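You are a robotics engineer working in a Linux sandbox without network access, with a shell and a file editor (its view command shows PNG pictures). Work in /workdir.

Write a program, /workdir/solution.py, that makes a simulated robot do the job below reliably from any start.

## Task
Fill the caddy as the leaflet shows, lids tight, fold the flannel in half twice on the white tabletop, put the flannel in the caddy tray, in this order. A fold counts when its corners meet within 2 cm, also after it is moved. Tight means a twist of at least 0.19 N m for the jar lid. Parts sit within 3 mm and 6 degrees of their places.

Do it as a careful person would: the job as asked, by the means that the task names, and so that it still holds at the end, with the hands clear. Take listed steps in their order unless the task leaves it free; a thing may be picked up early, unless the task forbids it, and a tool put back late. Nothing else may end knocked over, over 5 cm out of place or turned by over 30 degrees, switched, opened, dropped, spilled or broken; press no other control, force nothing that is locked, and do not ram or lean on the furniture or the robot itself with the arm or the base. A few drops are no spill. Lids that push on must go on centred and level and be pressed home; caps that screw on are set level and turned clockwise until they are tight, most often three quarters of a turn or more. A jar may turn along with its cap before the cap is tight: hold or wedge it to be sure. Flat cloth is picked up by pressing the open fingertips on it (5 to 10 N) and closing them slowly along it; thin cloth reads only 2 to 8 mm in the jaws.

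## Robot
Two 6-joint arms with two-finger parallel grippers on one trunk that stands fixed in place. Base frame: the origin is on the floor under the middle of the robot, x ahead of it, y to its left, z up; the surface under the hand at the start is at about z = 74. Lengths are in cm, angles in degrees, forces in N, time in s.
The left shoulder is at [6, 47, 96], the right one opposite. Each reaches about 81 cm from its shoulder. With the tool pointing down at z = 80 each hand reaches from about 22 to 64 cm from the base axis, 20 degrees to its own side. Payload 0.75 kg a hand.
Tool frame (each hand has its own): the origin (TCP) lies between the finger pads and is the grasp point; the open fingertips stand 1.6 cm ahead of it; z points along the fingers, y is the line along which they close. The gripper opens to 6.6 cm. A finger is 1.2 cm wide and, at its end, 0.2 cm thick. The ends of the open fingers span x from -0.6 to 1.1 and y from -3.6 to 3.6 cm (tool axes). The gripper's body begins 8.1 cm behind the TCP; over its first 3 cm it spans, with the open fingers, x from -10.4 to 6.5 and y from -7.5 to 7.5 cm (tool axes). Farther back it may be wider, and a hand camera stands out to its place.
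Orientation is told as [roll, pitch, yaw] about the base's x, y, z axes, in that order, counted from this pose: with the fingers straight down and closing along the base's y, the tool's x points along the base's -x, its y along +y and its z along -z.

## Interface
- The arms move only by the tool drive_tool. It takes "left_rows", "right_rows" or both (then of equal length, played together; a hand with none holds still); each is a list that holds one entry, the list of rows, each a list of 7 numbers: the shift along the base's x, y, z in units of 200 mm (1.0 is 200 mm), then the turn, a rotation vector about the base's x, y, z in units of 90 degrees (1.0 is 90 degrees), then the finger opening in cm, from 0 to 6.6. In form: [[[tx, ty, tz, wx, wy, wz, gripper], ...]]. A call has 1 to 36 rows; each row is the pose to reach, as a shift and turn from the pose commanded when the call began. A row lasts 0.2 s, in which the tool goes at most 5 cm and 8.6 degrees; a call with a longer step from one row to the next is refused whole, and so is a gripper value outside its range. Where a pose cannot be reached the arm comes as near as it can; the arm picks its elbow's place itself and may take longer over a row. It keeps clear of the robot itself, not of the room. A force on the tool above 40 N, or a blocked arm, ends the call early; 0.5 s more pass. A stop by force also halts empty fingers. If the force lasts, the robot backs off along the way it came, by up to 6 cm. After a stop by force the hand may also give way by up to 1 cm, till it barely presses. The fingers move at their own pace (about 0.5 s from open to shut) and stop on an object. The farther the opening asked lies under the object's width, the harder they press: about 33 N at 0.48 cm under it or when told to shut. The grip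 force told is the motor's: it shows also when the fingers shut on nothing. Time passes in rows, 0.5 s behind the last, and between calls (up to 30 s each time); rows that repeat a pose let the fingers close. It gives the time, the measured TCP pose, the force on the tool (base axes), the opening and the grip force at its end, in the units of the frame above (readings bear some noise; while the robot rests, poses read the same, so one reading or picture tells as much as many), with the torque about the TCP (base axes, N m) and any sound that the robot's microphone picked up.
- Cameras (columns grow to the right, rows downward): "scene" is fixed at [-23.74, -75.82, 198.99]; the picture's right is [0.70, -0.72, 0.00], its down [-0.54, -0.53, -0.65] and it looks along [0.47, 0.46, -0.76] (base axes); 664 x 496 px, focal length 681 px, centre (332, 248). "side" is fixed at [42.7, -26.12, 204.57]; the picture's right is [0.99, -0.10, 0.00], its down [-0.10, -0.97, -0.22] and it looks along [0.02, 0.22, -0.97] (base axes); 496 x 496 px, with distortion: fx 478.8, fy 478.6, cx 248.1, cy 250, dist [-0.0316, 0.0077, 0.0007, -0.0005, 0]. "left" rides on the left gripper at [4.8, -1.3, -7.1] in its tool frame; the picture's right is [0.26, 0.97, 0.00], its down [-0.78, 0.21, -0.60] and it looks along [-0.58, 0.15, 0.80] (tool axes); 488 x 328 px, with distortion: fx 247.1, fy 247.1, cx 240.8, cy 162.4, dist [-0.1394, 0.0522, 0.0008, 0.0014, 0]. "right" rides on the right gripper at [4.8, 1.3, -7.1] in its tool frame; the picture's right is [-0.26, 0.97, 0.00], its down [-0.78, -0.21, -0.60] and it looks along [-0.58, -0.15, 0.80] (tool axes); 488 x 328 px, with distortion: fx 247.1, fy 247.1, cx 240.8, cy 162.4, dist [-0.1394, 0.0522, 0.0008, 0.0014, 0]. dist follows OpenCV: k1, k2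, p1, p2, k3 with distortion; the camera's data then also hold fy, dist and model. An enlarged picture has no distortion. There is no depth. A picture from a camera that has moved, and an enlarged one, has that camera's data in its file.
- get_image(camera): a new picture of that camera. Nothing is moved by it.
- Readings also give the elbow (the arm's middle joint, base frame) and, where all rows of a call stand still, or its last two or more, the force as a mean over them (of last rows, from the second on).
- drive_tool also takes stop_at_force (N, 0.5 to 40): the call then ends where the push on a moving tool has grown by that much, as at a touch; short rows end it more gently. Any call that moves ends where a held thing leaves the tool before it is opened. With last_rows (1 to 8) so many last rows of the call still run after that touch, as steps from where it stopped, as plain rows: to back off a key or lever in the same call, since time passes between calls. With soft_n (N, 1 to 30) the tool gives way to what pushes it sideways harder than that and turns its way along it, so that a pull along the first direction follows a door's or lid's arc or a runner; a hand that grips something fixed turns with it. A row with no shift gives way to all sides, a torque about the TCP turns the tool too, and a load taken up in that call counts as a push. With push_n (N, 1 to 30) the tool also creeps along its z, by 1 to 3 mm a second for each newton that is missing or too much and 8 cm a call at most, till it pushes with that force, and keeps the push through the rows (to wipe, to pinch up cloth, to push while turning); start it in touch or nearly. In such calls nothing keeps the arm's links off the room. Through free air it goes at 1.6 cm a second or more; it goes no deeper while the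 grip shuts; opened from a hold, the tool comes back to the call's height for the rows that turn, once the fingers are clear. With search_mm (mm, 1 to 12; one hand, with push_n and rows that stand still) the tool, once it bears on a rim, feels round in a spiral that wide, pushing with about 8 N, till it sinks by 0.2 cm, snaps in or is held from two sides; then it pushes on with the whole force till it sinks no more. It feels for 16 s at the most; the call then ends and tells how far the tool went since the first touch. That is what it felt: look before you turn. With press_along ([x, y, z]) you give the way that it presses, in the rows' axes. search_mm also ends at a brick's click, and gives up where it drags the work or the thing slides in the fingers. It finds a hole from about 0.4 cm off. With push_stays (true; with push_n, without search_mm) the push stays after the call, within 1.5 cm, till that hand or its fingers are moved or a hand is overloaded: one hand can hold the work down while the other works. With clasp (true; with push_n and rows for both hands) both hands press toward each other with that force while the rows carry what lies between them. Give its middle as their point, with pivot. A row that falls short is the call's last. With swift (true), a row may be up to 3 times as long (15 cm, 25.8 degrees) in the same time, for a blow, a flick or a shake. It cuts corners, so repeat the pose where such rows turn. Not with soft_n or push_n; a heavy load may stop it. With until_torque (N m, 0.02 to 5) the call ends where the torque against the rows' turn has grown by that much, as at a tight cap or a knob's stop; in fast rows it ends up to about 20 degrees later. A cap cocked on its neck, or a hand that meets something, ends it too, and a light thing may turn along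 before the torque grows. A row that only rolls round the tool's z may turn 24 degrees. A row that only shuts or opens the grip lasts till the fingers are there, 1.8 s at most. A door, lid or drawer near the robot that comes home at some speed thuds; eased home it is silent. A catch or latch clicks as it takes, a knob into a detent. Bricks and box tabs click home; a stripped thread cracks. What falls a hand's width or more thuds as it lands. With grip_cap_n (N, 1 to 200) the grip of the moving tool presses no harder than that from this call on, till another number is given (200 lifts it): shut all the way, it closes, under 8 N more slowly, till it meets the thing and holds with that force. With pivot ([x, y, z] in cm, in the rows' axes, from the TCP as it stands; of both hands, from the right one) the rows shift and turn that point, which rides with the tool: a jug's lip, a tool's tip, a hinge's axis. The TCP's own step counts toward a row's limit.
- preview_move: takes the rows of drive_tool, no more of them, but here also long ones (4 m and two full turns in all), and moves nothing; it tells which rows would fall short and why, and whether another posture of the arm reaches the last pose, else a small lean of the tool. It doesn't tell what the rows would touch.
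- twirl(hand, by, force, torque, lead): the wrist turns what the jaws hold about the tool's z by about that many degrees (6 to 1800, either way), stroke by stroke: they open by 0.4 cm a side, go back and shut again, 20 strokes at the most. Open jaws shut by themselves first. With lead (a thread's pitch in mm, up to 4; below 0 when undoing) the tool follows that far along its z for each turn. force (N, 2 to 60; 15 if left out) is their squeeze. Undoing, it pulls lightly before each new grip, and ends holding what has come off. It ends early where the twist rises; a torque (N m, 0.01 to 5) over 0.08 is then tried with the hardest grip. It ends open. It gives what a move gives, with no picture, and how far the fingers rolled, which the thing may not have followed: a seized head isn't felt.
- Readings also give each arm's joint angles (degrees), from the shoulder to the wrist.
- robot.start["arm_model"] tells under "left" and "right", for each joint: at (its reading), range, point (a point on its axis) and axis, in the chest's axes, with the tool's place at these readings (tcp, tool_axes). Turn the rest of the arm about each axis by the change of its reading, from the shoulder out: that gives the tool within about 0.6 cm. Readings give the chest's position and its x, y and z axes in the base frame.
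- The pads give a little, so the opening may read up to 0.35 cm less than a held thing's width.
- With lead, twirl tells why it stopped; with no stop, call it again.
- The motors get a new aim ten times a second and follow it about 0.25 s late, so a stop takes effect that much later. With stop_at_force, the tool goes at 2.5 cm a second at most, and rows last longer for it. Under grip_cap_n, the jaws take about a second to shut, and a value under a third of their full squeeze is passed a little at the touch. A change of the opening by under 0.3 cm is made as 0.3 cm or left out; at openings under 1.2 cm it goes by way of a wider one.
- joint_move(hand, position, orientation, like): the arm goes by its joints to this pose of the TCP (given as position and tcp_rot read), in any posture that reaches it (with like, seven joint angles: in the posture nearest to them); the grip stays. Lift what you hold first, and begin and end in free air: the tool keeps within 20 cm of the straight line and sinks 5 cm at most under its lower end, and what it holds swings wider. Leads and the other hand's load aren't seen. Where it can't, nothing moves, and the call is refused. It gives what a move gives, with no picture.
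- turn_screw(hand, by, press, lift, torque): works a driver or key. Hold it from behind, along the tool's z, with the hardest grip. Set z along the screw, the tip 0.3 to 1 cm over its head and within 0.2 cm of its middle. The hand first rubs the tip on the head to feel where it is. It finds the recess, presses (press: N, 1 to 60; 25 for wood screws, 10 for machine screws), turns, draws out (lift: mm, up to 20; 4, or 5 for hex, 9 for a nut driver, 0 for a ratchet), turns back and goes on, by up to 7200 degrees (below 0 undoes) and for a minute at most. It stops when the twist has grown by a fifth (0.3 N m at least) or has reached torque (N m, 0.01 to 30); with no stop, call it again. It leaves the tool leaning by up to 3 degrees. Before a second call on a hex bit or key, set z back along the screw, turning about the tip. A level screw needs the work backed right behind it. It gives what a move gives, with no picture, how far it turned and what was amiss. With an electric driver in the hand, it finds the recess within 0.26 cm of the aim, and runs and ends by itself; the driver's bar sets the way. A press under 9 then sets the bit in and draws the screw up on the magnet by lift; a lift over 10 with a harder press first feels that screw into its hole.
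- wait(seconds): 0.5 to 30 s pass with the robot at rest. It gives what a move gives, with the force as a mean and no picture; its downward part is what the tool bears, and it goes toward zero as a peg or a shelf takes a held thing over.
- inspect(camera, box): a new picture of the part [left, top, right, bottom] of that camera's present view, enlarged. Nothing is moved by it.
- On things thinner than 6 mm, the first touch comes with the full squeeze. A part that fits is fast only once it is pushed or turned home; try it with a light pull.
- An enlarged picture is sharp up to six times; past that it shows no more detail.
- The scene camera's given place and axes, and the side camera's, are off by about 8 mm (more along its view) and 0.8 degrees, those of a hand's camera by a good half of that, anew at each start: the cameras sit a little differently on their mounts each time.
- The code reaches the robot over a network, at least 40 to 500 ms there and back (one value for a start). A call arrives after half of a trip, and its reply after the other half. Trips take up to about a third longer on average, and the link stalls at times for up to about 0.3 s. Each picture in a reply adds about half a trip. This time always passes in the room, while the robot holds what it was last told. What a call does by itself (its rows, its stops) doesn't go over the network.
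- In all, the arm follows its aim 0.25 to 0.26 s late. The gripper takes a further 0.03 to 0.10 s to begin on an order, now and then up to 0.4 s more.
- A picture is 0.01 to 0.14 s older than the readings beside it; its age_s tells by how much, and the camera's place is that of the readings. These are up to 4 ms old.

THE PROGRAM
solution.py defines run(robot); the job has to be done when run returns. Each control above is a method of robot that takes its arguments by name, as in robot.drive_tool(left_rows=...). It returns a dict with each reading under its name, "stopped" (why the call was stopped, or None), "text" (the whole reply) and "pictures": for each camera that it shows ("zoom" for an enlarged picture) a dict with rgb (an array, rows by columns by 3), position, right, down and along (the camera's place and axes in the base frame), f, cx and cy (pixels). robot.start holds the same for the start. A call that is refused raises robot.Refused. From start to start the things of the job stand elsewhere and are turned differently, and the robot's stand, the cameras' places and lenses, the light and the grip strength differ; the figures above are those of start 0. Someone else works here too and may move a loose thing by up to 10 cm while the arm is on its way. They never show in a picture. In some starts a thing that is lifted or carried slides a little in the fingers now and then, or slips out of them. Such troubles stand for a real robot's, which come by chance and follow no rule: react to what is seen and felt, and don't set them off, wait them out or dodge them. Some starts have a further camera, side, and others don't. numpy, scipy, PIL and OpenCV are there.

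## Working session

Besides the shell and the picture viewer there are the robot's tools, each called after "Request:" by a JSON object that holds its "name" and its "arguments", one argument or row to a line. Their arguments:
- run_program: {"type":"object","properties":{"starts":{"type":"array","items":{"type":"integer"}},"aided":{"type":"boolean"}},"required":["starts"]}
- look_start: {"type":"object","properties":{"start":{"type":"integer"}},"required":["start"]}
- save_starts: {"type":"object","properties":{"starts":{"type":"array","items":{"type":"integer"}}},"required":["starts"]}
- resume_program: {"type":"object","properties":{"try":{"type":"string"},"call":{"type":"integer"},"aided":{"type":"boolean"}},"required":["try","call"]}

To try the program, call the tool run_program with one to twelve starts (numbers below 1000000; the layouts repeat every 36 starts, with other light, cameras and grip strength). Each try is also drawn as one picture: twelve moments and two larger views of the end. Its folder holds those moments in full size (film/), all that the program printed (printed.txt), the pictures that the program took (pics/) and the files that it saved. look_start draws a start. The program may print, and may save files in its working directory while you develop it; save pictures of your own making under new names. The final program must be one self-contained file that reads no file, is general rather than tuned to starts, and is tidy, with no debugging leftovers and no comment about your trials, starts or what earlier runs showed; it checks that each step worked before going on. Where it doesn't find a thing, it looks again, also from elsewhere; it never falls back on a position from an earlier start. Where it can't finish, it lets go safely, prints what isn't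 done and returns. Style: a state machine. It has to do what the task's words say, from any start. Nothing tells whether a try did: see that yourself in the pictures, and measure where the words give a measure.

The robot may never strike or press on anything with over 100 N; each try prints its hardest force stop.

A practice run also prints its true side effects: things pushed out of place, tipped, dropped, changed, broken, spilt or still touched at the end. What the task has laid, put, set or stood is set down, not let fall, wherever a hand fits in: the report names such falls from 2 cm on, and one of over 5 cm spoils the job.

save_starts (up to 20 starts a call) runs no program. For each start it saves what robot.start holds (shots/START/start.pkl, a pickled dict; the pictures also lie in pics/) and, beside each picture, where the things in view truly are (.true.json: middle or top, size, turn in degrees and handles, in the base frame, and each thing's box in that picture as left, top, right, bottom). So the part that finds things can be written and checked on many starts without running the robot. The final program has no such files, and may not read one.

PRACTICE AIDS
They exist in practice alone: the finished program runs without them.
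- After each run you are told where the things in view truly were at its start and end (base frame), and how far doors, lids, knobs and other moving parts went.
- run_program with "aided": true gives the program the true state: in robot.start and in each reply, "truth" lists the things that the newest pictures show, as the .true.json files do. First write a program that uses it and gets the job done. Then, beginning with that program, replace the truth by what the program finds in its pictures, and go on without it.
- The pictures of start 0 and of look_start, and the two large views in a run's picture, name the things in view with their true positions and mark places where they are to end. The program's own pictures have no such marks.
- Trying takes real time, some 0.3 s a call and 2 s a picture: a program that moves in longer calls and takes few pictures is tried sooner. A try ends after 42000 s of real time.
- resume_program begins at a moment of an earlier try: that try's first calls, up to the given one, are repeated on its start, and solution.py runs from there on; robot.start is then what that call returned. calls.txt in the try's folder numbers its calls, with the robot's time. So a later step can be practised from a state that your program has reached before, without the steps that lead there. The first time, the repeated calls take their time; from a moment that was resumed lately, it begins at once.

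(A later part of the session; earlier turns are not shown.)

View /workdir/view/m.png

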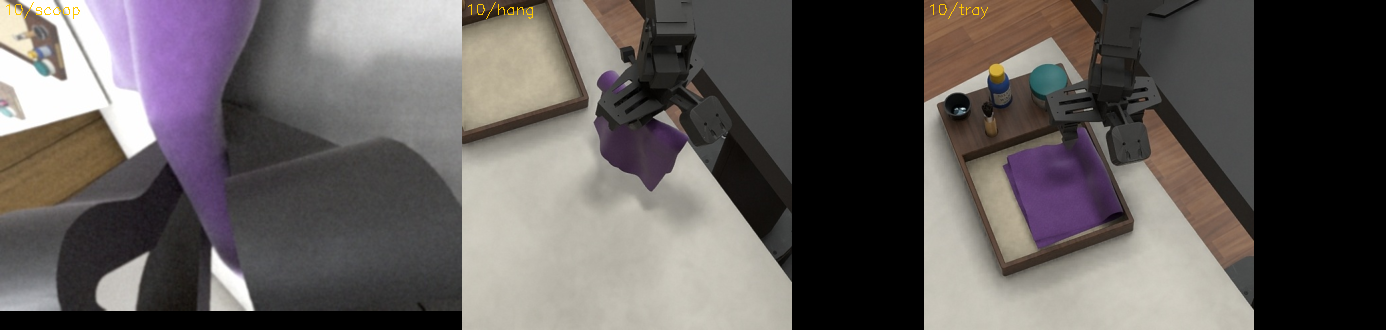

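```bash
cd /workdir && cat src/55_scout.py src/35_caddy.py src/40_eyes.py
```

```text
# ---------------------------------------------------------------- looking for things

class Scout:
    """Moves the cameras about to calibrate the arms and to find caddy and parts."""

    TRAVEL_Z = TABLE_Z + 14.5

    def __init__(self, rig, eyes, bench):
        self.rig, self.eyes, self.bench = rig, eyes, bench

    def travel(self, arm, goal, level=TRAVEL_Z, grip=None, pace=4.0):
        """Go to a pose, passing over the things with the TCP no lower than that level."""
        ends = [arm.drawn_in(shifted(pose, max(level - pose[2, 3], 0) * UP)) for pose in (arm.pose, goal)]
        goals = ends[:1] * bool(arm.place[2] < level - 0.5) + ends[1:] + [goal] * bool(goal[2, 3] < level)
        self.rig.move(arm, *goals, pace=pace, grip=grip)

    def park(self, arm):
        """Take a hand out of the other one's way."""
        place = np.array([30.0, 42.0, 102.0] if arm is self.rig.left else [28.0, -50.0, 102.0])
        if length(arm.place - place) > 3 and arm.place[1] * np.sign(place[1]) < 32:
            self.travel(arm, frame(hand_rotation(arm.bearing(place)), place), pace=4.5)

    def hover(self, arm, x, y, height):
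        """Bring the camera as near above a point of the table as the arm gets; False if it cannot."""
        yaw = math.radians(-15 if arm is self.rig.left else 15)
        target = np.array([x, y, TABLE_Z])
        for lean in np.radians([0, 10, 20, 30, 40]):
            pose = aim_camera(arm, hand_rotation(yaw, lean, arm.bearing(target)), target, height + 8.0, 0.36)
            if arm.reaches(pose, 36) and self.bench.room_gap(pose) > 0:
                if abs(y) < 25 or y * arm.kin.shoulder[1] < 0:
                    self.park(self.rig.other(arm))
                self.travel(arm, pose, pace=4.5)
                return True
        return False

    def overlook(self, arm, x, y, height=28.0):
        return self.eyes.look(arm.side) if self.hover(arm, x, y, height) else None

    def update(self, view, best):
        """Enter the parts that the picture shows better than best ({part: merit}) tells."""
        for part in PARTS:
            fit = None if part in self.bench.seated else self.bench.detect(view, part)
            if fit and merit(fit) > best.get(part, 0):
                best[part] = merit(fit)
                self.bench.put(part, fit.pose[:3, 3])

    def survey(self, wanted=PARTS):
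        """Look over the table until the wanted parts are found, and chart it anew."""
        left, right = self.rig.arms
        self.bench.sharpness[:] = 0
        best = {}
        lookouts = [(right, 27, -5), (right, 42, -5), (left, 27, 18), (left, 30, 42), (left, 41, 36), (left, 53, 33),
                    (left, 50, 50), (left, 36, 54), (left, 24, 34), (left, 48, 18), (left, 60, 42), (right, 28, -25),
                    (right, 54, -15)]
        for count, (arm, x, y) in enumerate(lookouts):
            if count >= 6 and all(part in best for part in wanted):
                break
            view = self.overlook(arm, x, y)
            if view:
                self.bench.chart(view)
                self.update(view, best)
                dbg('survey', arm.side, x, y, {p.name: round(m, 1) for p, m in best.items()})  #dbg
        missing = [part.name for part in wanted if part not in best]
        if missing:
            raise Trouble("not found: " + ", ".join(missing))

    def locate(self, arm, part):
        """Look from above where the part was last seen; failing that, everywhere."""
        best = {}
        view = self.overlook(arm, *self.bench.loose[part][:2], 20.0) if part in self.bench.loose else None
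        if view:
            self.update(view, best)
        if part not in best:
            self.survey([part])

    def caddy_view(self, view, doubt):
        """The fit of the caddy near its last known stand, or None."""
        self.bench.hide_parts(view)
        fit = sight_caddy(view, self.eyes.caddy, doubt)
        dbg('caddy_view', doubt, fit.support, fit.count, fit.values, fit.spread)  #dbg
        tilt = angle_between(fit.pose[:3, 2], UP)
        return fit if fit.support > 0.6 and fit.count > 35 and tilt < 3 + doubt else None

    def find_caddy(self, look=None, least=90):
        """Search for the caddy anywhere on the right hand's side of the table."""
        arm, last = self.rig.right, self.eyes.caddy
        near = [] if last is None else [tuple(last[:2, 3])]
        for x, y in near + [(42, -28), (50, -22), (36, -36), (52, -36), (34, -18)]:
            if not self.hover(arm, x, y, 32.0):
                continue
            view = look() if look else self.eyes.look(arm.side)
            score, self.eyes.caddy = search_caddy(view, last)
            fit = self.caddy_view(view, 4.0)
            dbg('find_caddy', x, y, score, table_values(self.eyes.caddy))  #dbg
            if fit and fit.count > least:
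                self.eyes.caddy = table_pose(*table_values(fit.pose))
                return
            self.eyes.caddy = last
        raise Trouble("the caddy is not in sight")

    def calibrate(self):
        """Show the caddy to each hand's camera from many sides, and fit the arms to the pictures."""
        self.eyes.sightings = []
        self.find_caddy()
        for arm in (self.rig.right, self.rig.left):
            self.park(self.rig.other(arm))
            seen, misfit = 0, 0.0
            for pose in calibration_poses(arm, self.eyes.caddy, 8):
                self.rig.move(arm, pose, pace=4.5)
                view = self.eyes.look(arm.side, carry(self.eyes.caddy, 2 * UP), 26.0 if seen < 2 else 21.0)
                fit = sight_caddy(view, self.eyes.caddy, 9.0 if seen < 2 else 5.0)
                if fit.support > 0.6 and fit.count > 60:
                    self.eyes.note(arm, view, fit)
                    seen, misfit = seen + 1, self.eyes.adjust()
                dbg('calib', arm.side, arm.place, fit.support, fit.count, misfit, table_values(self.eyes.caddy))  #dbg
            if seen < 6 or misfit > 6:
                raise Trouble("the pictures of the caddy do not agree")
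# ---------------------------------------------------------------- the caddy

# In the caddy's own frame: origin under its middle, y from the holes toward the tray.
CADDY_HALF = np.array([10.2, 14.8])
CADDY_TOP = 2.96
HOLLOW_TOP = 2.9
CADDY_FLOOR = 0.95
HOLE_FLOOR = 0.8
TRAY_MIDDLE = np.array([0.0, 4.6])
TRAY_HALF = 9.36
HOLES = {"jar": (-6.4, -10.0, 2.62), "bottle": (0.8, -12.0, 1.63),
         "loupe": (7.4, -12.0, 1.52), "brush": (4.0, -7.0, 0.84)}


def circle(count):
    angles = np.linspace(0, 2 * math.pi, count, endpoint=False)
    return np.stack([np.cos(angles), np.sin(angles)], 1)


def rectangle(half, count):
    """Points along a rectangle's sides, with their outward normals."""
    normals = np.repeat(circle(4).round(), count, axis=0)
    slide = np.tile(np.linspace(-0.93, 0.93, count), 4)[:, None]
    return (normals + slide * normals[:, ::-1]) * half, normals


def with_height(flat, z):
    return np.concatenate([flat, np.broadcast_to(np.asarray(z, float)[..., None], flat.shape[:-1] + (1,))], -1)


def caddy_edges(view, pose):
    """The edges between wood and tabletop or felt that this camera can see.

    A wall that is seen at a grazing angle mirrors the felt and looks pale, so
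    its foot is used only where the camera faces it well.
    """
    eye = carry(inverse(pose), view.eye)
    dense = 2 if eye[2] < 26 else 1
    rim, normals = rectangle(CADDY_HALF, 28 * dense)
    turned_away = ((eye[:2] - rim) * normals).sum(1) < 0
    pieces = [(with_height(rim, CADDY_TOP)[turned_away], normals[turned_away], np.full(turned_away.sum(), "light"))]
    rim, normals = rectangle(TRAY_HALF, 28 * dense)
    hollows = [(TRAY_MIDDLE, rim, -normals, "light", lambda d: np.abs(d).max(1) < TRAY_HALF - 0.15)]
    for x, y, radius in HOLES.values():
        ring = circle(round((14 * radius + 10) * dense))
        hollows.append((np.array([x, y]), ring * radius, -ring, "felt", lambda d, r=radius: length(d) < r - 0.15))
    for middle, rim, normals, floor, inside in hollows:
        top, foot = (with_height(middle + rim, z) for z in (HOLLOW_TOP, CADDY_FLOOR))
        facing = np.degrees(np.arcsin((unit(eye - foot)[:, :2] * normals).sum(1)))
        for points, other, sharp in ((top, CADDY_FLOOR, facing < 6), (foot, HOLLOW_TOP, facing > 21)):
            through = eye + (points - eye) * (other - eye[2]) / (points[0, 2] - eye[2])
            seen = sharp & (inside(through[:, :2] - middle) | (np.abs(facing) < 6) & (floor == "light"))
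            pieces.append((points[seen], normals[seen], np.full(seen.sum(), floor)))
    points, normals, beside = (np.concatenate(column) for column in zip(*pieces))
    outward = with_height(normals, 0.0)
    return Edges(points, np.cross(UP, outward), outward, np.full(len(points), "walnut"), beside)


def table_pose(x, y, yaw):
    """Pose of a thing that stands on the table; yaw in degrees."""
    return frame(rot_z(math.radians(yaw)), (x, y, TABLE_Z))


def table_values(pose):
    return np.array([pose[0, 3], pose[1, 3], math.degrees(heading(pose[:3, 0]))])


def table_grid(step, low=(12.0, -60.0), high=(80.0, 70.0)):
    """Points on the tabletop's plane; rows go with y and columns with x."""
    xs, ys = (np.arange(a, b, step) for a, b in zip(low, high))
    return with_height(np.stack(np.meshgrid(xs, ys), -1), TABLE_Z)


def search_caddy(view, last=None):
    """The likeliest pose of the caddy in a picture of the table, and a score up to 1; near its last pose, if any."""
    step = 0.6
    grid = table_grid(step)
    uv = view.project(grid + 2.5 * UP)
    wood, light = (sample(view.material(name) * view.clear, uv) for name in ("walnut", "light"))
    clear = sample(view.clear, uv)
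    yaws, near = np.arange(0, 360, 4), 1.0
    if last is not None:
        yaws, near = table_values(last)[2] + np.arange(-44, 45, 4), length(grid - last[:3, 3]) < 14
    cells = np.arange(-35, 36) * step
    around = np.stack(np.meshgrid(cells, cells), -1)
    found = []
    for yaw in yaws:
        local = around @ rot_z(math.radians(yaw))[:2, :2]
        outside = (np.abs(local) - CADDY_HALF).max(-1)
        off_tray = np.abs(local - TRAY_MIDDLE).max(-1) - TRAY_HALF
        solid = (outside < 0) & (off_tray > -0.2)
        for x, y, radius in HOLES.values():
            solid &= length(local - (x, y)) > radius
        on_deck = local[..., 1] < TRAY_MIDDLE[1] - TRAY_HALF
        score = near
        for colour, zone in ((wood, solid & on_deck), (wood, solid & ~on_deck), (light, off_tray < -1.2),
                             (light, (outside > 1.0) & (outside < 3.0))):
            right, seen = (cv2.filter2D(layer, -1, (zone / zone.sum()).astype(np.float32),
                                        borderType=cv2.BORDER_CONSTANT) for layer in (colour, clear))
            score = score * ((right + 0.04) / (seen + 0.1)).clip(0.02, 1)
        row, column = np.unravel_index(score.argmax(), score.shape)
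        found.append((float(score[row, column]), table_pose(*grid[row, column, :2], yaw)))
    return max(found, key=lambda entry: entry[0])


def sight_caddy(view, pose, doubt):
    """The caddy's full pose as this picture shows it, given a guess off by up to doubt degrees."""
    reaches = (3, 2)
    if doubt > 0.5:
        shift = best_shift(view, pose, caddy_edges(view, pose), view.focal[0] * math.radians(doubt))
        aimed = np.degrees(shift / view.focal)
        pose = view.pose @ nudge([0, 0, 0, -aimed[1], aimed[0], 0]) @ inverse(view.pose) @ pose
        reaches = (14, 10, 7, 4, 3, 2, 2)
    return fit_model([view], caddy_edges, lambda v: pose @ nudge(v), [2, 2, 2, 4, 4, 6], reaches)
# ---------------------------------------------------------------- cameras and calibration

# Sections of a finger from its tip backward: z, lowest and highest x, thickness along y (tool axes).
FINGER = np.array([(1.6, -0.6, 0.62, 0.25), (-3.2, -1.0, 1.65, 2.4), (-4.3, -1.5, 2.2, 3.4), (-6.4, -1.5, 2.2, 4.2)])


def finger_points(width):
    """Corners of the fingers' convex pieces, in the tool frame."""
    return [np.array([(x, side * (width / 2 + y), z) for z, low, high, thick in FINGER[k:k + 2]
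                      for x in (low, high) for y in (0, thick)])
            for side in (-1, 1) for k in range(len(FINGER) - 1)]


Sighting = namedtuple("Sighting", "camera q relative weight")


class Eyes:
    """Takes pictures, and keeps arms, cameras and caddy in one common frame."""

    ARM_SPREAD = np.array([1.2, 0.5, 0.5, 2.5, 2.5, 2.5, 0.35, 0.35, 0.4, 0.35, 0.35, 0.35])

    def __init__(self, rig):
        self.rig = rig
        pictures = rig.robot.start["pictures"]
        self.arms = {arm.side: arm for arm in rig.arms}
        self.lenses = {name: View(picture, given_pose(picture), np.ones(3)) for name, picture in pictures.items()}
        self.white = {name: white_of(picture["rgb"]) for name, picture in pictures.items()}
        self.fixed = {name: given_pose(pictures[name]) for name in pictures if name not in self.arms}
        self.errors = np.zeros(24)
        self.sightings = []
        self.caddy = None

    def camera_pose(self, camera):
        arm = self.arms.get(camera)
        return arm.pose @ arm.mount if arm else self.fixed[camera]

    def look(self, camera, at=None, radius=0.0):
        """A new picture; given a point and a radius, enlarged to show that ball."""
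        box = None if at is None else self.box(camera, at, radius)
        if box:
            picture = self.rig.robot.inspect(camera=camera, box=box)["pictures"]["zoom"]
        else:
            picture = self.rig.robot.get_image(camera=camera)["pictures"][camera]
        arm = self.arms.get(camera)
        if arm:
            arm.q = arm.kin.backward(given_pose(picture) @ inverse(arm.given_mount))
        view = View(picture, self.camera_pose(camera), self.white[camera])
        if arm:
            for finger in finger_points(arm.width):
                view.hide(carry(arm.pose, finger))
        return view

    def box(self, camera, at, radius):
        lens = self.lenses[camera]
        local = carry(inverse(self.camera_pose(camera)), at)
        half = max(lens.focal[0] * radius / max(local[2], 1.0), lens.size[1] / 12)
        if half > 0.45 * lens.size[1]:
            return None
        middle = np.clip(lens.image_of(local), half, lens.size - half)
        return [int(v) for v in (*(middle - half), *(middle + half))]

    def note(self, arm, view, fit):
        """Keep what a hand's picture of the caddy tells about the arm."""
        noise = np.linalg.inv(fit.information + 1e-2 * np.eye(6)) + np.diag([0.02] * 3 + [0.04] * 3) ** 2
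        self.sightings.append(Sighting(arm.side, arm.q.copy(), inverse(view.pose) @ fit.pose,
                                       np.linalg.cholesky(np.linalg.inv(noise)).T))

    def residuals(self, values):
        result = []
        for seen in self.sightings:
            arm = self.arms[seen.camera]
            errors = values[:12] if arm is self.rig.left else values[12:24]
            camera = arm.kin.forward(seen.q + np.radians(errors[:6])) @ arm.given_mount @ nudge(errors[6:])
            off = inverse(camera @ seen.relative) @ table_pose(*values[24:])
            result.append(seen.weight @ np.append(off[:3, 3], np.degrees(cv2.Rodrigues(off[:3, :3])[0])))
        return np.array(result)

    def adjust(self):
        """Fit joint zeros, camera mounts and the caddy's stand to all sightings; returns the worst misfit."""
        first = np.concatenate([self.errors, table_values(self.caddy)])
        middle = np.where(np.arange(len(first)) < 24, 0.0, first)
        spread = np.concatenate([self.ARM_SPREAD, self.ARM_SPREAD, [3.0, 3.0, 6.0]])

        def cost(values):
            off = self.residuals(values)
            off = off / (1 + (length(off)[:, None] / 4) ** 2) ** 0.25
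            return np.append(off, (values - middle) / spread)

        values = least_squares(cost, first, x_scale=spread, max_nfev=12).x
        self.errors, self.caddy = values[:24], table_pose(*values[24:])
        for arm, errors in zip(self.rig.arms, self.errors.reshape(2, 12)):
            arm.zero, arm.mount = np.radians(errors[:6]), arm.given_mount @ nudge(errors[6:])
        return length(self.residuals(values)).max()


def aim_camera(arm, rotation, target, distance, ahead=0.25):
    """The hand's pose at which its camera sees the target ahead of the fingertips."""
    sight = rotation @ arm.mount[:3, :3] @ unit(np.array([0.0, -ahead, 1.0]))
    return frame(rotation, target - distance * sight - rotation @ arm.mount[:3, 3])


def calibration_poses(arm, caddy, count):
    """Poses that show the caddy to the hand's camera and differ as much as can be."""
    target, poses = carry(caddy, [0.0, -3.0, 2.0]), []
    outward = arm.bearing(target)
    near = arm.side == "right"
    for yaw in np.radians(np.arange(-100, 101, 20)) + outward:
        for lean in np.radians([0, 15, 30] if near else [0, 15, 30, 45]):
            for way in np.radians([-120, -60, 0, 60, 120] if lean else [0]) + outward:
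                for distance in (22, 28, 36) if near else (30, 40, 50, 60):
                    pose = aim_camera(arm, hand_rotation(yaw, lean, way), target, distance)
                    x, y, z = pose[:3, 3] - TABLE_Z * UP
                    q = arm.joints_for(pose)
                    if (arm.reaches(pose, 40) and 15 < z < 32 and 20 < x < 44 + 0.3 * z and abs(q[3]) < 0.8
                            and abs(q[5]) < 2.2 and pose[2, 0] > -0.2):
                        poses.append((q * [0.5, 1, 1, 2, 2, 1], pose))
    joints = np.array([q for q, _ in poses])
    chosen = [int(length(joints - joints.mean(0)).argmin())]
    while len(chosen) < count:
        chosen.append(int(length(joints[:, None] - joints[chosen]).min(1).argmax()))
    return [poses[k][1] for k in chosen[:1] + sorted(chosen[1:], key=lambda k: joints[k, 5])]
```

```bash
cd /workdir && cat src/30_view.py src/50_bench.py
```

```text
# ---------------------------------------------------------------- pictures

# Ranges of log(red/green), log(blue/green) and brightness, with the tabletop as white.
ANY = (-9.0, 9.0)
MATERIALS = {
    "walnut": ((0.14, 0.65), (-0.60, -0.04), (0.08, 0.58)),
    "light": ((-0.15, 0.17), (-0.35, 0.15), (0.26, 9.0)),
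    "felt": ((-0.15, 0.13), (-0.35, 0.15), ANY),
    "table": ((-0.14, 0.14), (-0.18, 0.16), (0.36, 9.0)),
    "white": ((-0.12, 0.12), (-0.12, 0.14), (0.50, 9.0)),
    "grey": ((-0.14, 0.14), (-0.16, 0.16), (0.18, 0.95)),
    "shade": ((-0.14, 0.14), (-0.16, 0.16), (0.20, 9.0)),
    "black": ((-0.30, 0.25), (-0.30, 0.35), (-9.0, 0.27)),
    "slate": ((-0.25, 0.13), (-0.12, 0.28), (-9.0, 0.40)),
    "teal": ((-9.0, -0.13), (-0.22, 0.30), ANY),
    "deep teal": ((-9.0, -0.40), (-0.22, 0.30), ANY),
    "blue": ((-9.0, 0.06), (0.12, 9.0), ANY),
    "deep blue": ((-9.0, -0.18), (0.38, 9.0), ANY),
    "red": ((0.55, 9.0), (-0.30, 0.25), ANY),
    "yellow": ((-0.05, 0.42), (-9.0, -0.27), (0.33, 9.0)),
    "deep yellow": ((-0.05, 0.55), (-9.0, -0.80), (0.25, 9.0)),
    "beech": ((0.10, 0.40), (-0.78, -0.24), (0.42, 9.0)),
    "purple": ((0.14, 0.80), (0.22, 1.10), ANY),
}


def given_pose(picture):
    u, _, v = np.linalg.svd(np.stack([picture["right"], picture["down"], picture["along"]], 1))
    return frame(u @ v, picture["position"])


def sample(image, uv):
    """Bilinear lookup at pixel coordinates of any shape; zero outside the picture."""
    flat = np.asarray(uv, np.float32).reshape(-1, 2)
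    grid = np.resize(flat, (len(flat) // 1024 + 1, 1024, 2)) if len(flat) else np.zeros((1, 1, 2), np.float32)
    values = cv2.remap(image, grid[..., 0], grid[..., 1], cv2.INTER_LINEAR)
    return values.reshape(-1, *image.shape[2:])[:len(flat)].reshape(uv.shape[:-1] + image.shape[2:])


def white_of(rgb):
    """The colour of the tabletop: the common colour among the bright, unclipped pixels."""
    pixels = cv2.GaussianBlur(rgb.astype(np.float32), (0, 0), 1.5)[::3, ::3].reshape(-1, 3)
    pixels = pixels[(pixels.max(1) < 245) & (pixels.min(1) > 10)]
    pixels = pixels[pixels.min(1) >= np.percentile(pixels.min(1), 88)]
    blueness = pixels[:, 2] / pixels[:, 0]
    return np.median((pixels / pixels[:, 1:2])[blueness >= np.percentile(blueness, 40)], axis=0)


def white_level(image):
    """How bright the tabletop is in a picture, or would be in one that the flannel fills."""
    red, green, blue = image[::3, ::3].reshape(-1, 3).T
    purple = (blue > 1.25 * green) & (red > 1.15 * green)
    by_flannel = np.percentile(green[purple], 80) / 0.48 if purple.mean() > 0.4 else 0.0
    return float(max(np.percentile(green, 92), by_flannel, 100.0))


class View:
    """A white-balanced picture with its camera's lens and pose."""

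    def __init__(self, picture, pose, white):
        self.pose = pose
        self.focal = np.array([picture["f"], picture.get("fy", picture["f"])])
        self.centre = np.array([picture["cx"], picture["cy"]]) - 0.5
        self.dist = np.array(picture.get("dist", np.zeros(5)), float)
        image = cv2.GaussianBlur(picture["rgb"].astype(np.float32), (0, 0), 0.7) / white.astype(np.float32)
        self.image = image / white_level(image)
        self.size = np.array(image.shape[1::-1])
        logs = np.log(cv2.GaussianBlur(self.image, (0, 0), 0.7) + 0.03)
        self.features = (logs[..., 0] - logs[..., 1], logs[..., 2] - logs[..., 1], self.image[..., 1])
        self.clear = np.ones(image.shape[:2], np.float32)
        self.maps = {}

    @property
    def eye(self):
        return self.pose[:3, 3]

    def material(self, name):
        """For each pixel, how well (0 to 1) its colour fits the material."""
        if name not in self.maps:
            fit = np.ones_like(self.clear)
            for feature, (low, high) in zip(self.features, MATERIALS[name]):
                fit *= np.clip(np.minimum(feature - low, high - feature) / 0.08 + 0.5, 0, 1)
            if name == "shade":
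                fit *= np.clip(self.dimness() / 0.1 - 1.0, 0, 1)
            self.maps[name] = fit
        return self.maps[name]

    def dimness(self):
        """By what share each pixel is darker than the tabletop around it."""
        span = int(np.clip(7.0 * self.focal[0] / max(self.eye[2] - TABLE_Z, 5.0), 15, 250))
        green = self.image[..., 1]
        return 1 - green / (cv2.morphologyEx(green, cv2.MORPH_CLOSE, np.ones((span, span), np.uint8)) + 1e-3)

    def image_of(self, local):
        """Pixel coordinates of points given in the camera's own frame."""
        flat = local[..., :2] / np.maximum(local[..., 2:], 0.3)
        if self.dist.any():
            k1, k2, p1, p2, _ = self.dist
            x, y = flat[..., 0], flat[..., 1]
            r2 = np.minimum(x * x + y * y, 2.5)
            radial = 1 + r2 * (k1 + r2 * k2)
            flat = np.stack([x * radial + 2 * p1 * x * y + p2 * (r2 + 2 * x * x),
                             y * radial + p1 * (r2 + 2 * y * y) + 2 * p2 * x * y], -1)
        return flat * self.focal + self.centre

    def project(self, points):
        return self.image_of(carry(inverse(self.pose), points))

    def rays(self, uv):
        """Unit directions, in the base frame, through pixels."""
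        flat = ((np.asarray(uv, float) - self.centre) / self.focal).reshape(-1, 1, 2)
        if self.dist.any() and len(flat):
            flat = cv2.undistortPoints(flat, np.eye(3), self.dist)
        flat = flat.reshape(*np.shape(uv)[:-1], 2)
        return unit(np.concatenate([flat, np.ones_like(flat[..., :1])], -1) @ self.pose[:3, :3].T)

    def on_level(self, uv, z):
        rays = self.rays(uv)
        return self.eye + rays * ((z - self.eye[2]) / np.minimum(rays[..., 2:], -1e-3))

    def hide(self, points, margin=2):
        """Rule out the pixels covered by the convex hull of the points."""
        local = carry(inverse(self.pose), points)
        local = local[local[:, 2] > 0.5]
        if len(local) > 2:
            corners = local[cv2.convexHull((local[:, :2] / local[:, 2:]).astype(np.float32), returnPoints=False)[:, 0]]
            border = np.linspace(corners, np.roll(corners, -1, axis=0), 8, axis=1).reshape(-1, 3)
            outline = np.round(np.clip(self.image_of(border), -3000, 3000)).astype(np.int32)
            cv2.fillPoly(self.clear, [outline], 0)
            cv2.polylines(self.clear, [outline], True, 0, 2 * margin)


# Points on a model's edges, the way each edge runs and faces, and the materials on its two sides.
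Edges = namedtuple("Edges", "points along outward inner outer")
Matches = namedtuple("Matches", "view points targets normals expected")


def edge_pixels(view, pose, edges):
    """Where the edges lie in the picture, and their normals there."""
    uv, ahead, aside = (view.project(carry(pose, edges.points + step))
                        for step in (0, 0.02 * edges.along, 0.02 * edges.outward))
    normals = unit(ahead - uv)[:, ::-1] * [1, -1]
    return uv, normals * np.sign(((aside - uv) * normals).sum(1, keepdims=True))


def side_fit(view, names, others, uv):
    """How well the pixels fit each edge's material; for a background, how badly the other side's."""
    fit = np.ones(uv.shape[:-1], np.float32)
    for name, other in set(zip(names, others)):
        rows = (names == name) & (others == other)
        if name:
            fit[rows] = sample(view.material(name), uv[rows])
        elif other not in ("white", "grey"):
            fit[rows] = 1 - sample(view.material(other), uv[rows])
    return fit * sample(view.clear, uv)


def match_edges(view, pose, edges, reach):
    """Search across each edge, up to reach pixels, for the change between its two materials."""
    uv, normals = edge_pixels(view, pose, edges)
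    offsets = np.arange(-reach - 3, reach + 3.1, 0.5)
    line = uv[:, None] + offsets[:, None] * normals[:, None]
    colours = sample(view.image, line)
    change = length(colours[:, 8:-4] - colours[:, 4:-8])
    fit = (side_fit(view, edges.inner, edges.outer, line[:, :-12])
           * side_fit(view, edges.outer, edges.inner, line[:, 12:]))
    brighter = 1 * (edges.inner == "white") - 1 * (edges.outer == "white")
    fit *= (colours[:, 4:-8, 1] - colours[:, 8:-4, 1]) * brighter[:, None] >= 0
    offsets = offsets[6:-6]
    peaks = np.zeros(change.shape, bool)
    peaks[:, 1:-1] = (change[:, 1:-1] >= change[:, :-2]) & (change[:, 1:-1] > change[:, 2:])
    strength = change * fit * peaks
    score = (np.minimum(strength, 0.15) + 0.1 * strength) * np.exp(-0.5 * (offsets / reach) ** 2)
    rows, best = np.arange(len(uv)), np.clip(score.argmax(1), 1, len(offsets) - 2)
    a, b, c = (change[rows, best + k] for k in (-1, 0, 1))
    found = offsets[best] + 0.5 * np.clip(0.5 * (a - c) / np.minimum(a - 2 * b + c, -1e-6), -1, 1)
    visible = sample(view.clear, line[:, len(line[0]) // 2 + np.array([-6, 6])]).min(1) > 0.9
    good = (strength[rows, best] > 0.035) & visible
    return Matches(view, edges.points[good], (uv + found[:, None] * normals)[good], normals[good],
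                   int(visible.sum()))


def misses(matches, pose):
    """Distances, in pixels, from the model's edges to those found."""
    return ((matches.view.project(carry(pose, matches.points)) - matches.targets) * matches.normals).sum(1)


def best_shift(view, pose, edges, reach):
    """The shift in pixels, up to reach, at which the edges fit the picture best."""
    uv, normals = edge_pixels(view, pose, edges)
    steps = np.linspace(-reach, reach, 31)
    shifts = np.stack(np.meshgrid(steps, steps), -1).reshape(-1, 2)
    gap = max(3.0, reach / 10)
    inner = side_fit(view, edges.inner, edges.outer, (uv - gap * normals)[:, None] + shifts)
    outer = side_fit(view, edges.outer, edges.inner, (uv + gap * normals)[:, None] + shifts)
    step = length(np.subtract(*(sample(view.image, (uv + side * gap * normals)[:, None] + shifts) for side in (-1, 1))))
    return shifts[(inner * outer * np.minimum(step, 0.25)).sum(0).argmax()]


Fit = namedtuple("Fit", "pose values spread information support count")


def fit_model(views, edges_of, pose_of, spread, reaches=(8, 5, 3, 2), values=None):
    """Fit a model's edges to pictures.

    pose_of(values) is the model's pose; each value is zero give or take its
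    spread. support is the share of the edges in sight that were found in place.
    """
    spread = np.asarray(spread, float)
    values = np.zeros(len(spread)) if values is None else np.array(values, float)
    for reach in reaches:
        pose = pose_of(values)
        found = [match_edges(view, pose, edges_of(view, pose), reach) for view in views]
        width = max(0.6, reach / 4)
        for _ in range(4):
            miss, *moved = (np.concatenate([misses(m, pose_of(values + step)) for m in found])
                            for step in np.vstack([0 * spread, 1e-3 * np.eye(len(spread))]))
            slopes = (np.array(moved) - miss).T / 1e-3
            weights = 1 / (1 + (miss / width) ** 2) / (1.0 + width) ** 2
            information = slopes.T @ (slopes * weights[:, None])
            total = information + np.diag(spread ** -2.0)
            values = values - np.linalg.solve(total, slopes.T @ (weights * miss) + values / spread ** 2)
    count = int((np.abs(miss) < 1.2).sum())
    return Fit(pose_of(values), values, np.sqrt(np.diag(np.linalg.inv(total))), information,
               count / max(1, sum(m.expected for m in found)), count)
# ---------------------------------------------------------------- what stands where

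# Where each part's foot belongs, in the caddy's frame.
SEATS = {part: np.array([*HOLES[hole][:2], HOLE_FLOOR + rise]) for part, hole, rise in (
    (JAR, "jar", 0.0), (SIEVE, "jar", 0.4), (LID, "jar", 4.5), (BOTTLE, "bottle", 0.0),
    (CAP, "bottle", 7.7), (LOUPE, "loupe", 0.0), (BRUSH, "brush", 0.0))}

# The gripper's rail, bracket, camera and wrist as boxes (tool axes): lowest and highest x, half width, back and front z.
HAND_BOXES = ((-3.5, 3.5, 7.5, -12.0, -8.1), (-10.4, 0.0, 3.5, -14.0, -8.1), (2.5, 6.8, 3.7, -11.0, -6.0),
              (-4.0, 4.0, 4.0, -24.0, -8.1))
HAND_CORNERS = np.array([(x, side * y, z) for x, y, z in ((-10.4, 4, -8.1), (-10.4, 3, -14), (6.8, 4, -6),
                                                         (-3, 7.5, -8.1), (3, 7.5, -8.1), (0, 4, 1.6)) for side in (-1, 1)])
HAND_SKIN = np.array([point for low, high, half, back, front in HAND_BOXES for point in itertools.product(
    np.linspace(low, high, 4), np.linspace(-half, half, 5), np.linspace(back, front, 4))])
WRIST = np.array([0.0, 0.0, -20.0])
PLATFORM_EDGE, PLATFORM_TOP = 18.5, 84.0


def hand_gap(points, width):
    """How far the hand, open that wide, stays from points given in its own frame."""
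    x, y, z = points[:, 0], np.abs(points[:, 1]), points[:, 2]
    low, high, thick = (np.interp(-z, -FINGER[:, 0], FINGER[:, k]) for k in (1, 2, 3))
    boxes = ((low, high, width / 2 + thick, -8.1, FINGER[0, 0]), *HAND_BOXES)
    return min(np.max([a - x, x - b, y - half, back - z, z - front], axis=0).min(initial=9.0)
               for a, b, half, back, front in boxes)


class Bench:
    """The parts' places, and a map of where the tabletop is bare or covered by the flannel."""

    STEP = 0.4

    def __init__(self, eyes):
        self.eyes = eyes
        self.loose = {}
        self.seated = []
        self.grid = table_grid(self.STEP)
        self.bare = np.zeros(self.grid.shape[:2], bool)
        self.cloth = np.zeros(self.grid.shape[:2], bool)
        self.sharpness = np.zeros(self.grid.shape[:2])
        self.far = np.array([58.0, 62.0])

    def seat(self, part):
        return carry(self.eyes.caddy, SEATS[part])

    def standing(self, but=()):
        """Each known part with the place of its foot."""
        places = {**self.loose, **{part: self.seat(part) for part in self.seated}}
        return {part: place for part, place in places.items() if part not in but}

    def hide_parts(self, view, but=()):
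        for part, place in self.standing(but).items():
            view.hide(part.outline + place)

    def obstacles(self, but=(), caddy=True):
        rim = with_height(rectangle(CADDY_HALF, 30)[0], CADDY_TOP if caddy else -9.0)
        return np.vstack([carry(self.eyes.caddy, rim)]
                         + [part.skin + place for part, place in self.standing(but).items()])

    def room_gap(self, pose):
        """How far the hand stays inside the space above the things, and clear of the robot's platform."""
        (x, y, z), wrist = carry(pose, HAND_CORNERS).T, carry(pose, WRIST)
        return min((self.far[0] + 0.3 * (z - TABLE_Z) - x).min() + 1.0, (self.far[1] - y).min() + 1.0,
                   np.maximum(x - PLATFORM_EDGE, z - PLATFORM_TOP).min(),
                   wrist[0] - PLATFORM_EDGE + 0.65 * (wrist[2] - PLATFORM_TOP - 3.0))

    def chart(self, view):
        """Enter what a picture shows of the tabletop, where it shows it best."""
        uv = view.project(self.grid)
        sight = self.grid - view.eye
        sharpness = ((sample(view.clear, uv) > 0.99) * (unit(sight) @ view.pose[:3, 2] > 0.6)
                     * np.abs(sight[..., 2]) / length(sight) ** 2)
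        better = sharpness > self.sharpness
        self.bare[better] = sample(view.material("table"), uv)[better] > 0.5
        self.cloth[better] = sample(view.material("purple"), uv)[better] > 0.5
        self.sharpness[better] = sharpness[better]

    def detect(self, view, part):
        """The best fit of a loose, upright part anywhere in the picture, or None."""
        fits = []
        for place in [p for p in colour_blobs(view, part)
                      if self.may_stand_at(p) and angle_between(view.eye - p, UP) < 52][:5]:
            fit = fit_standing(view, part, at_height(place, TABLE_Z), 1.0 + part.top / 5)
            if convinces(fit, part) and self.may_stand_at(fit.pose[:3, 3]):
                fits.append(fit)
        return max(fits, key=merit, default=None)

    def may_stand_at(self, place):
        in_caddy = np.all(np.abs(carry(inverse(self.eyes.caddy), place)[:2]) < CADDY_HALF)
        return 18.0 < place[0] < 72.0 and -45.0 < place[1] < 68.0 and not in_caddy

    def put(self, part, place):
        self.loose[part] = at_height(place, TABLE_Z)
        self.far = np.maximum(self.far, place[:2] + [part.radius + 2.0, 8.0])

    def free_spots(self, part):
        """Places where the part could stand within both hands' reach, the handiest first."""
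        size = 2 * math.ceil((part.radius + 0.6) / self.STEP) + 1
        disc = cv2.getStructuringElement(cv2.MORPH_ELLIPSE, (size, size))
        bare = cv2.morphologyEx(self.bare.astype(np.uint8), cv2.MORPH_CLOSE, np.ones((3, 3), np.uint8))
        on_bare, on_top = (cv2.erode(mask, disc)[::3, ::3] > 0 for mask in (bare, bare | self.cloth))
        spots = self.grid[::3, ::3]
        reach = np.max([length((spots - arm.kin.shoulder)[..., :2]) for arm in self.eyes.rig.arms], axis=0)
        cost = np.maximum(reach, 54.0) + 0.05 * reach + 12.0 * ~on_bare + np.maximum(26.0 - spots[..., 0], 0)
        for other, place in self.standing([part]).items():
            cost += 3.0 * np.maximum(5.0 + other.radius + part.radius / 2 - length((spots - place)[..., :2]), 0)
        off_caddy = (np.abs(carry(inverse(self.eyes.caddy), spots)[..., :2]) - CADDY_HALF).max(-1)
        usable = on_top & (reach < 64.0) & (off_caddy > part.radius + 2.5)
        return spots[usable][np.argsort(cost[usable])]
```

```bash
cd /workdir && ls runs/124_start10/pics | tail -12; tail -16 runs/124_start10/calls.txt | cut -c1-150; grep -h "find_caddy\|caddy_view" runs/11[89]*/debug.txt runs/12[01]*/debug.txt | cut -c1-200
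```

```text
607_right.json
607_right.png
622_right.json
622_right.png
627_zoom.json
627_zoom.png
629_right.json
629_right.png
635_zoom.json
635_zoom.png
637_right.json
637_right.png
566 1017.8 s get_image
567 1020.4 s drive_tool
568 1022.6 s drive_tool
569 1024.3 s drive_tool
570 1029.6 s drive_tool
571 1029.8 s inspect
572 1034.0 s drive_tool
573 1034.2 s get_image
574 1038.3 s drive_tool
575 1039.5 s drive_tool
576 1045.0 s drive_tool
577 1047.1 s drive_tool
578 1049.3 s drive_tool
579 1049.5 s inspect
580 1053.1 s drive_tool
581 1053.3 s get_image
 | scoop 0.29 pushed 0.0 0.5 0.4 -0.1 | hang 10.4 true 10.6 11.3 11.6 11.3caddy_view 4.0 0.97 86 [-0.15 -0.14 -0.11 -0.05  0.2  -0.24] [0.06 0.08 0.12 1.35 0.76 0.44]
find_caddy 45.99 -28.56 0.23 [ 46.2  -28.8   -7.07]
 | scoop 0.54 pushed -0.4 0.7 0.6 0.5 | hang 10.3 true 9.7 11.2 11.6 11.6caddy_view 4.0 0.67 16 [-0.25  0.    0.06 -0.06 -0.01 -0.56] [0.47 2.   1.95 3.95 4.   1.17]
find_caddy 40.58 -26.49 0.1 [ 35.4  -27.6  -78.99]
caddy_view 4.0 0.6 18 [-0.32  0.    0.09 -0.04  0.   -0.3 ] [0.58 2.   1.92 3.92 4.   1.31]
find_caddy 42 -28 0.11 [ 37.2  -27.   -78.99]
caddy_view 4.0 0.92 33 [-0.12 -0.17 -0.01 -0.27  0.05  0.04] [0.1  0.25 0.4  1.79 3.92 0.68]
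find_caddy 50 -22 0.15 [ 40.8  -26.4  -78.99]
caddy_view 4.0 0.88 28 [0.18 0.47 0.1  0.45 0.46 0.17] [0.8  0.7  1.71 3.03 3.34 1.42]
find_caddy 36 -36 0.08 [ 40.8  -26.4  -78.99]
caddy_view 4.0 0.88 86 [ 0.08 -0.01 -0.06  0.39  0.48  0.11] [0.1  0.23 0.33 1.99 2.01 0.97]
find_caddy 52 -36 0.2 [ 40.8  -26.4  -78.99]
 | scoop 0.40 pushed 0.8 1.1 1.3 1.1 | hang 10.2 true 9.9 10.6 11.2 11.1caddy_view 4.0 0.89 83 [-0.15  0.02 -0.08 -0.2  -0.3   0.03] [0.18 0.04 0.16 0.82 1.11 0.56]
find_caddy 42.07 -29.01 0.17 [  42.    -28.8  -158.74]
 | scoop 0.60 pushed 0.2 0.7 1.1 1.2 | hang 10.1 true 10.2 17.1 16.9 12.2caddy_view 4.0 0.97 71 [ 0.02  0.05 -0.09  1.1   0.13  0.35] [0.09 0.11 0.13 1.65 1.43 0.66]
find_caddy 38.99 -30.17 0.14 [ 39.   -30.   -13.95]
```

```bash
cd /workdir && python3 - <<'E'
import cv2,glob
ims=[]
for r in ('124_start10','118_*','120_*','121_*'):
    d=glob.glob('runs/'+r)[0]; fs=sorted(glob.glob(d+'/pics/*_right.png')); z=sorted(glob.glob(d+'/pics/*_zoom.png'))
    k=[f for f in fs if f<z[-1]][-1]; ims.append(cv2.imread(k))
import numpy as np
cv2.imwrite('view/m.png',np.vstack([np.hstack(ims[:2]),np.hstack(ims[2:])]))
E
cat dev/harness.py | head -70
```

```text
# ---- development harness (never part of the final program) ----
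import pickle as _pk, time as _tm, os as _os
class Logged:
    def __init__(self, robot):
        self._r = robot; self.start = robot.start; self.Refused = robot.Refused
        self.n = 0; self.truth = {}
        self._f = open('log.pkl', 'wb')
        self._put('start', {}, robot.start)
    def _put(self, name, kw, r):
        d = {k: v for k, v in r.items() if k != 'pictures'}
        d['pictures'] = {c: {k: v for k, v in p.items() if k != 'rgb'} for c, p in r.get('pictures', {}).items()}
        for t in r.get('truth') or []: self.truth[t['name']] = t
        _pk.dump((self.n, name, kw, d), self._f); self._f.flush()
    def __getattr__(self, name):
        fn = getattr(self._r, name)
        def call(**kw):
            self.n += 1
            try: r = fn(**kw)
            except self.Refused as e:
                self._put(name, kw, {'refused': str(e)}); raise
            self._put(name, kw, r)
            return r
        return call
_dbg = open('debug.txt', 'w')
def dbg(*a):
    with np.printoptions(precision=2, suppress=True, linewidth=200):
        print(*[round(float(x), 2) if isinstance(x, (float, np.floating)) else x for x in a], file=_dbg, flush=True)

def run(robot):
    import traceback
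    try: main(robot)
    except Exception: dbg('CRASH',traceback.format_exc()[-700:])
```

View /workdir/view/m.png

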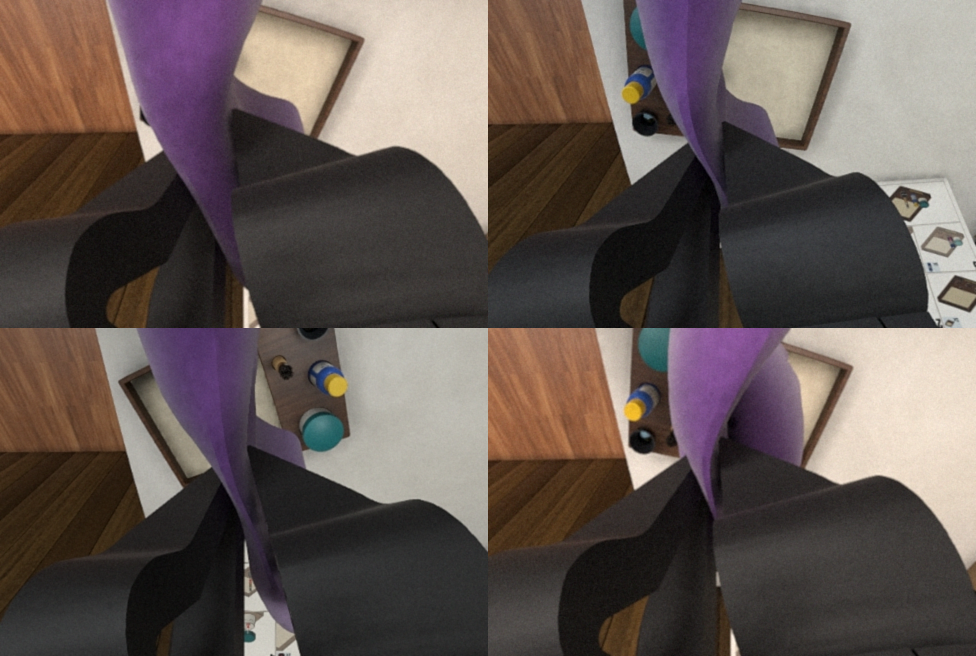

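```bash
cd /workdir && for d in $(ls -d runs/1[01][0-9]_* runs/12*); do grep -h "end SPREAD" $d/debug.txt | sed "s/.*seen/${d#runs/} seen/" | cut -c1-170; done; cat dev/sub.py
```

```text
100_start0 seen err 0.3 -0.3 yaw 5 | laid Q-tip 0.2 -1.6 3.0 Emoved 1.1 0.6 | end SPREAD 0.73 Q-E 0.0 0.2 0.4 Emoved 1.9 -0.1
101_start3 seen err -0.3 0.5 yaw 8 | laid Q-tip 0.7 -1.8 3.2 Emoved 0.5 0.8 | end SPREAD 1.21 Q-E 0.9 0.5 0.3 Emoved 1.5 -0.2
102_start10 seen err 0.1 0.2 yaw 5 | laid Q-tip 0.1 -2.1 2.8 Emoved 1.1 1.0 | end SPREAD 1.66 Q-E -0.0 -1.2 0.4 Emoved 2.4 0.2
102_start7 seen err 0.6 0.2 yaw 4 | laid Q-tip -0.4 -1.6 3.2 Emoved 0.7 0.4 | end SPREAD 0.93 Q-E 0.3 0.1 0.4 Emoved 1.5 -0.2
102_start8 seen err -0.1 -0.4 yaw 6 | laid Q-tip 0.4 -1.4 2.6 Emoved 1.2 1.0 | end SPREAD 1.12 Q-E -0.2 0.0 0.6 Emoved 2.0 0.5
109_start6 seen err -0.5 -0.2 yaw 10 | laid Q-tip 1.2 -4.0 2.6 Emoved 0.6 0.5 | end SPREAD 2.68 Q-E 0.1 -2.2 0.3 Emoved 0.9 0.6
111_start10 seen err -0.0 0.2 yaw 7 | laid Q-tip 0.0 -2.0 2.7 Emoved 0.8 0.9 | end SPREAD 1.56 Q-E -0.3 -0.9 0.4 Emoved 1.9 0.4
112_start6 seen err -0.6 -0.2 yaw 3 | laid Q-tip 0.6 -1.5 3.0 Emoved 0.8 0.6 | end SPREAD 0.86 Q-E -0.1 -0.3 0.4 Emoved 2.2 0.2
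116_start6 seen err -0.5 -0.2 yaw 4 | laid Q-tip 0.6 -1.8 3.1 Emoved 1.1 0.7 | end SPREAD 1.68 Q-E -0.4 -1.2 0.4 Emoved 2.9 -0.2
120_start6 seen err -0.6 -0.2 yaw 5 | laid Q-tip 0.6 -1.6 2.9 Emoved 1.0 0.7 | end SPREAD 1.14 Q-E 0.0 -0.7 0.4 Emoved 2.3 0.4
121_start10 seen err -0.0 0.1 yaw 6 | laid Q-tip 0.1 -1.9 2.6 Emoved 0.8 0.9 | end SPREAD 1.41 Q-E -0.6 -0.5 0.6 Emoved 2.0 0.7
124_start10 seen err 0.0 0.1 yaw 7 | laid Q-tip 0.0 -1.9 2.7 Emoved 1.0 1.1 | end SPREAD 1.45 Q-E -0.6 -1.0 0.3 Emoved 2.0 0.6
def sub(f,a,b,n=1):
    f='/workdir/'+(f if '/' in f else 'src/'+f); s=open(f).read(); assert s.count(a)>=1,(f,a); open(f,'w').write(s.replace(a,b) if n==0 else s.replace(a,b,n))
```

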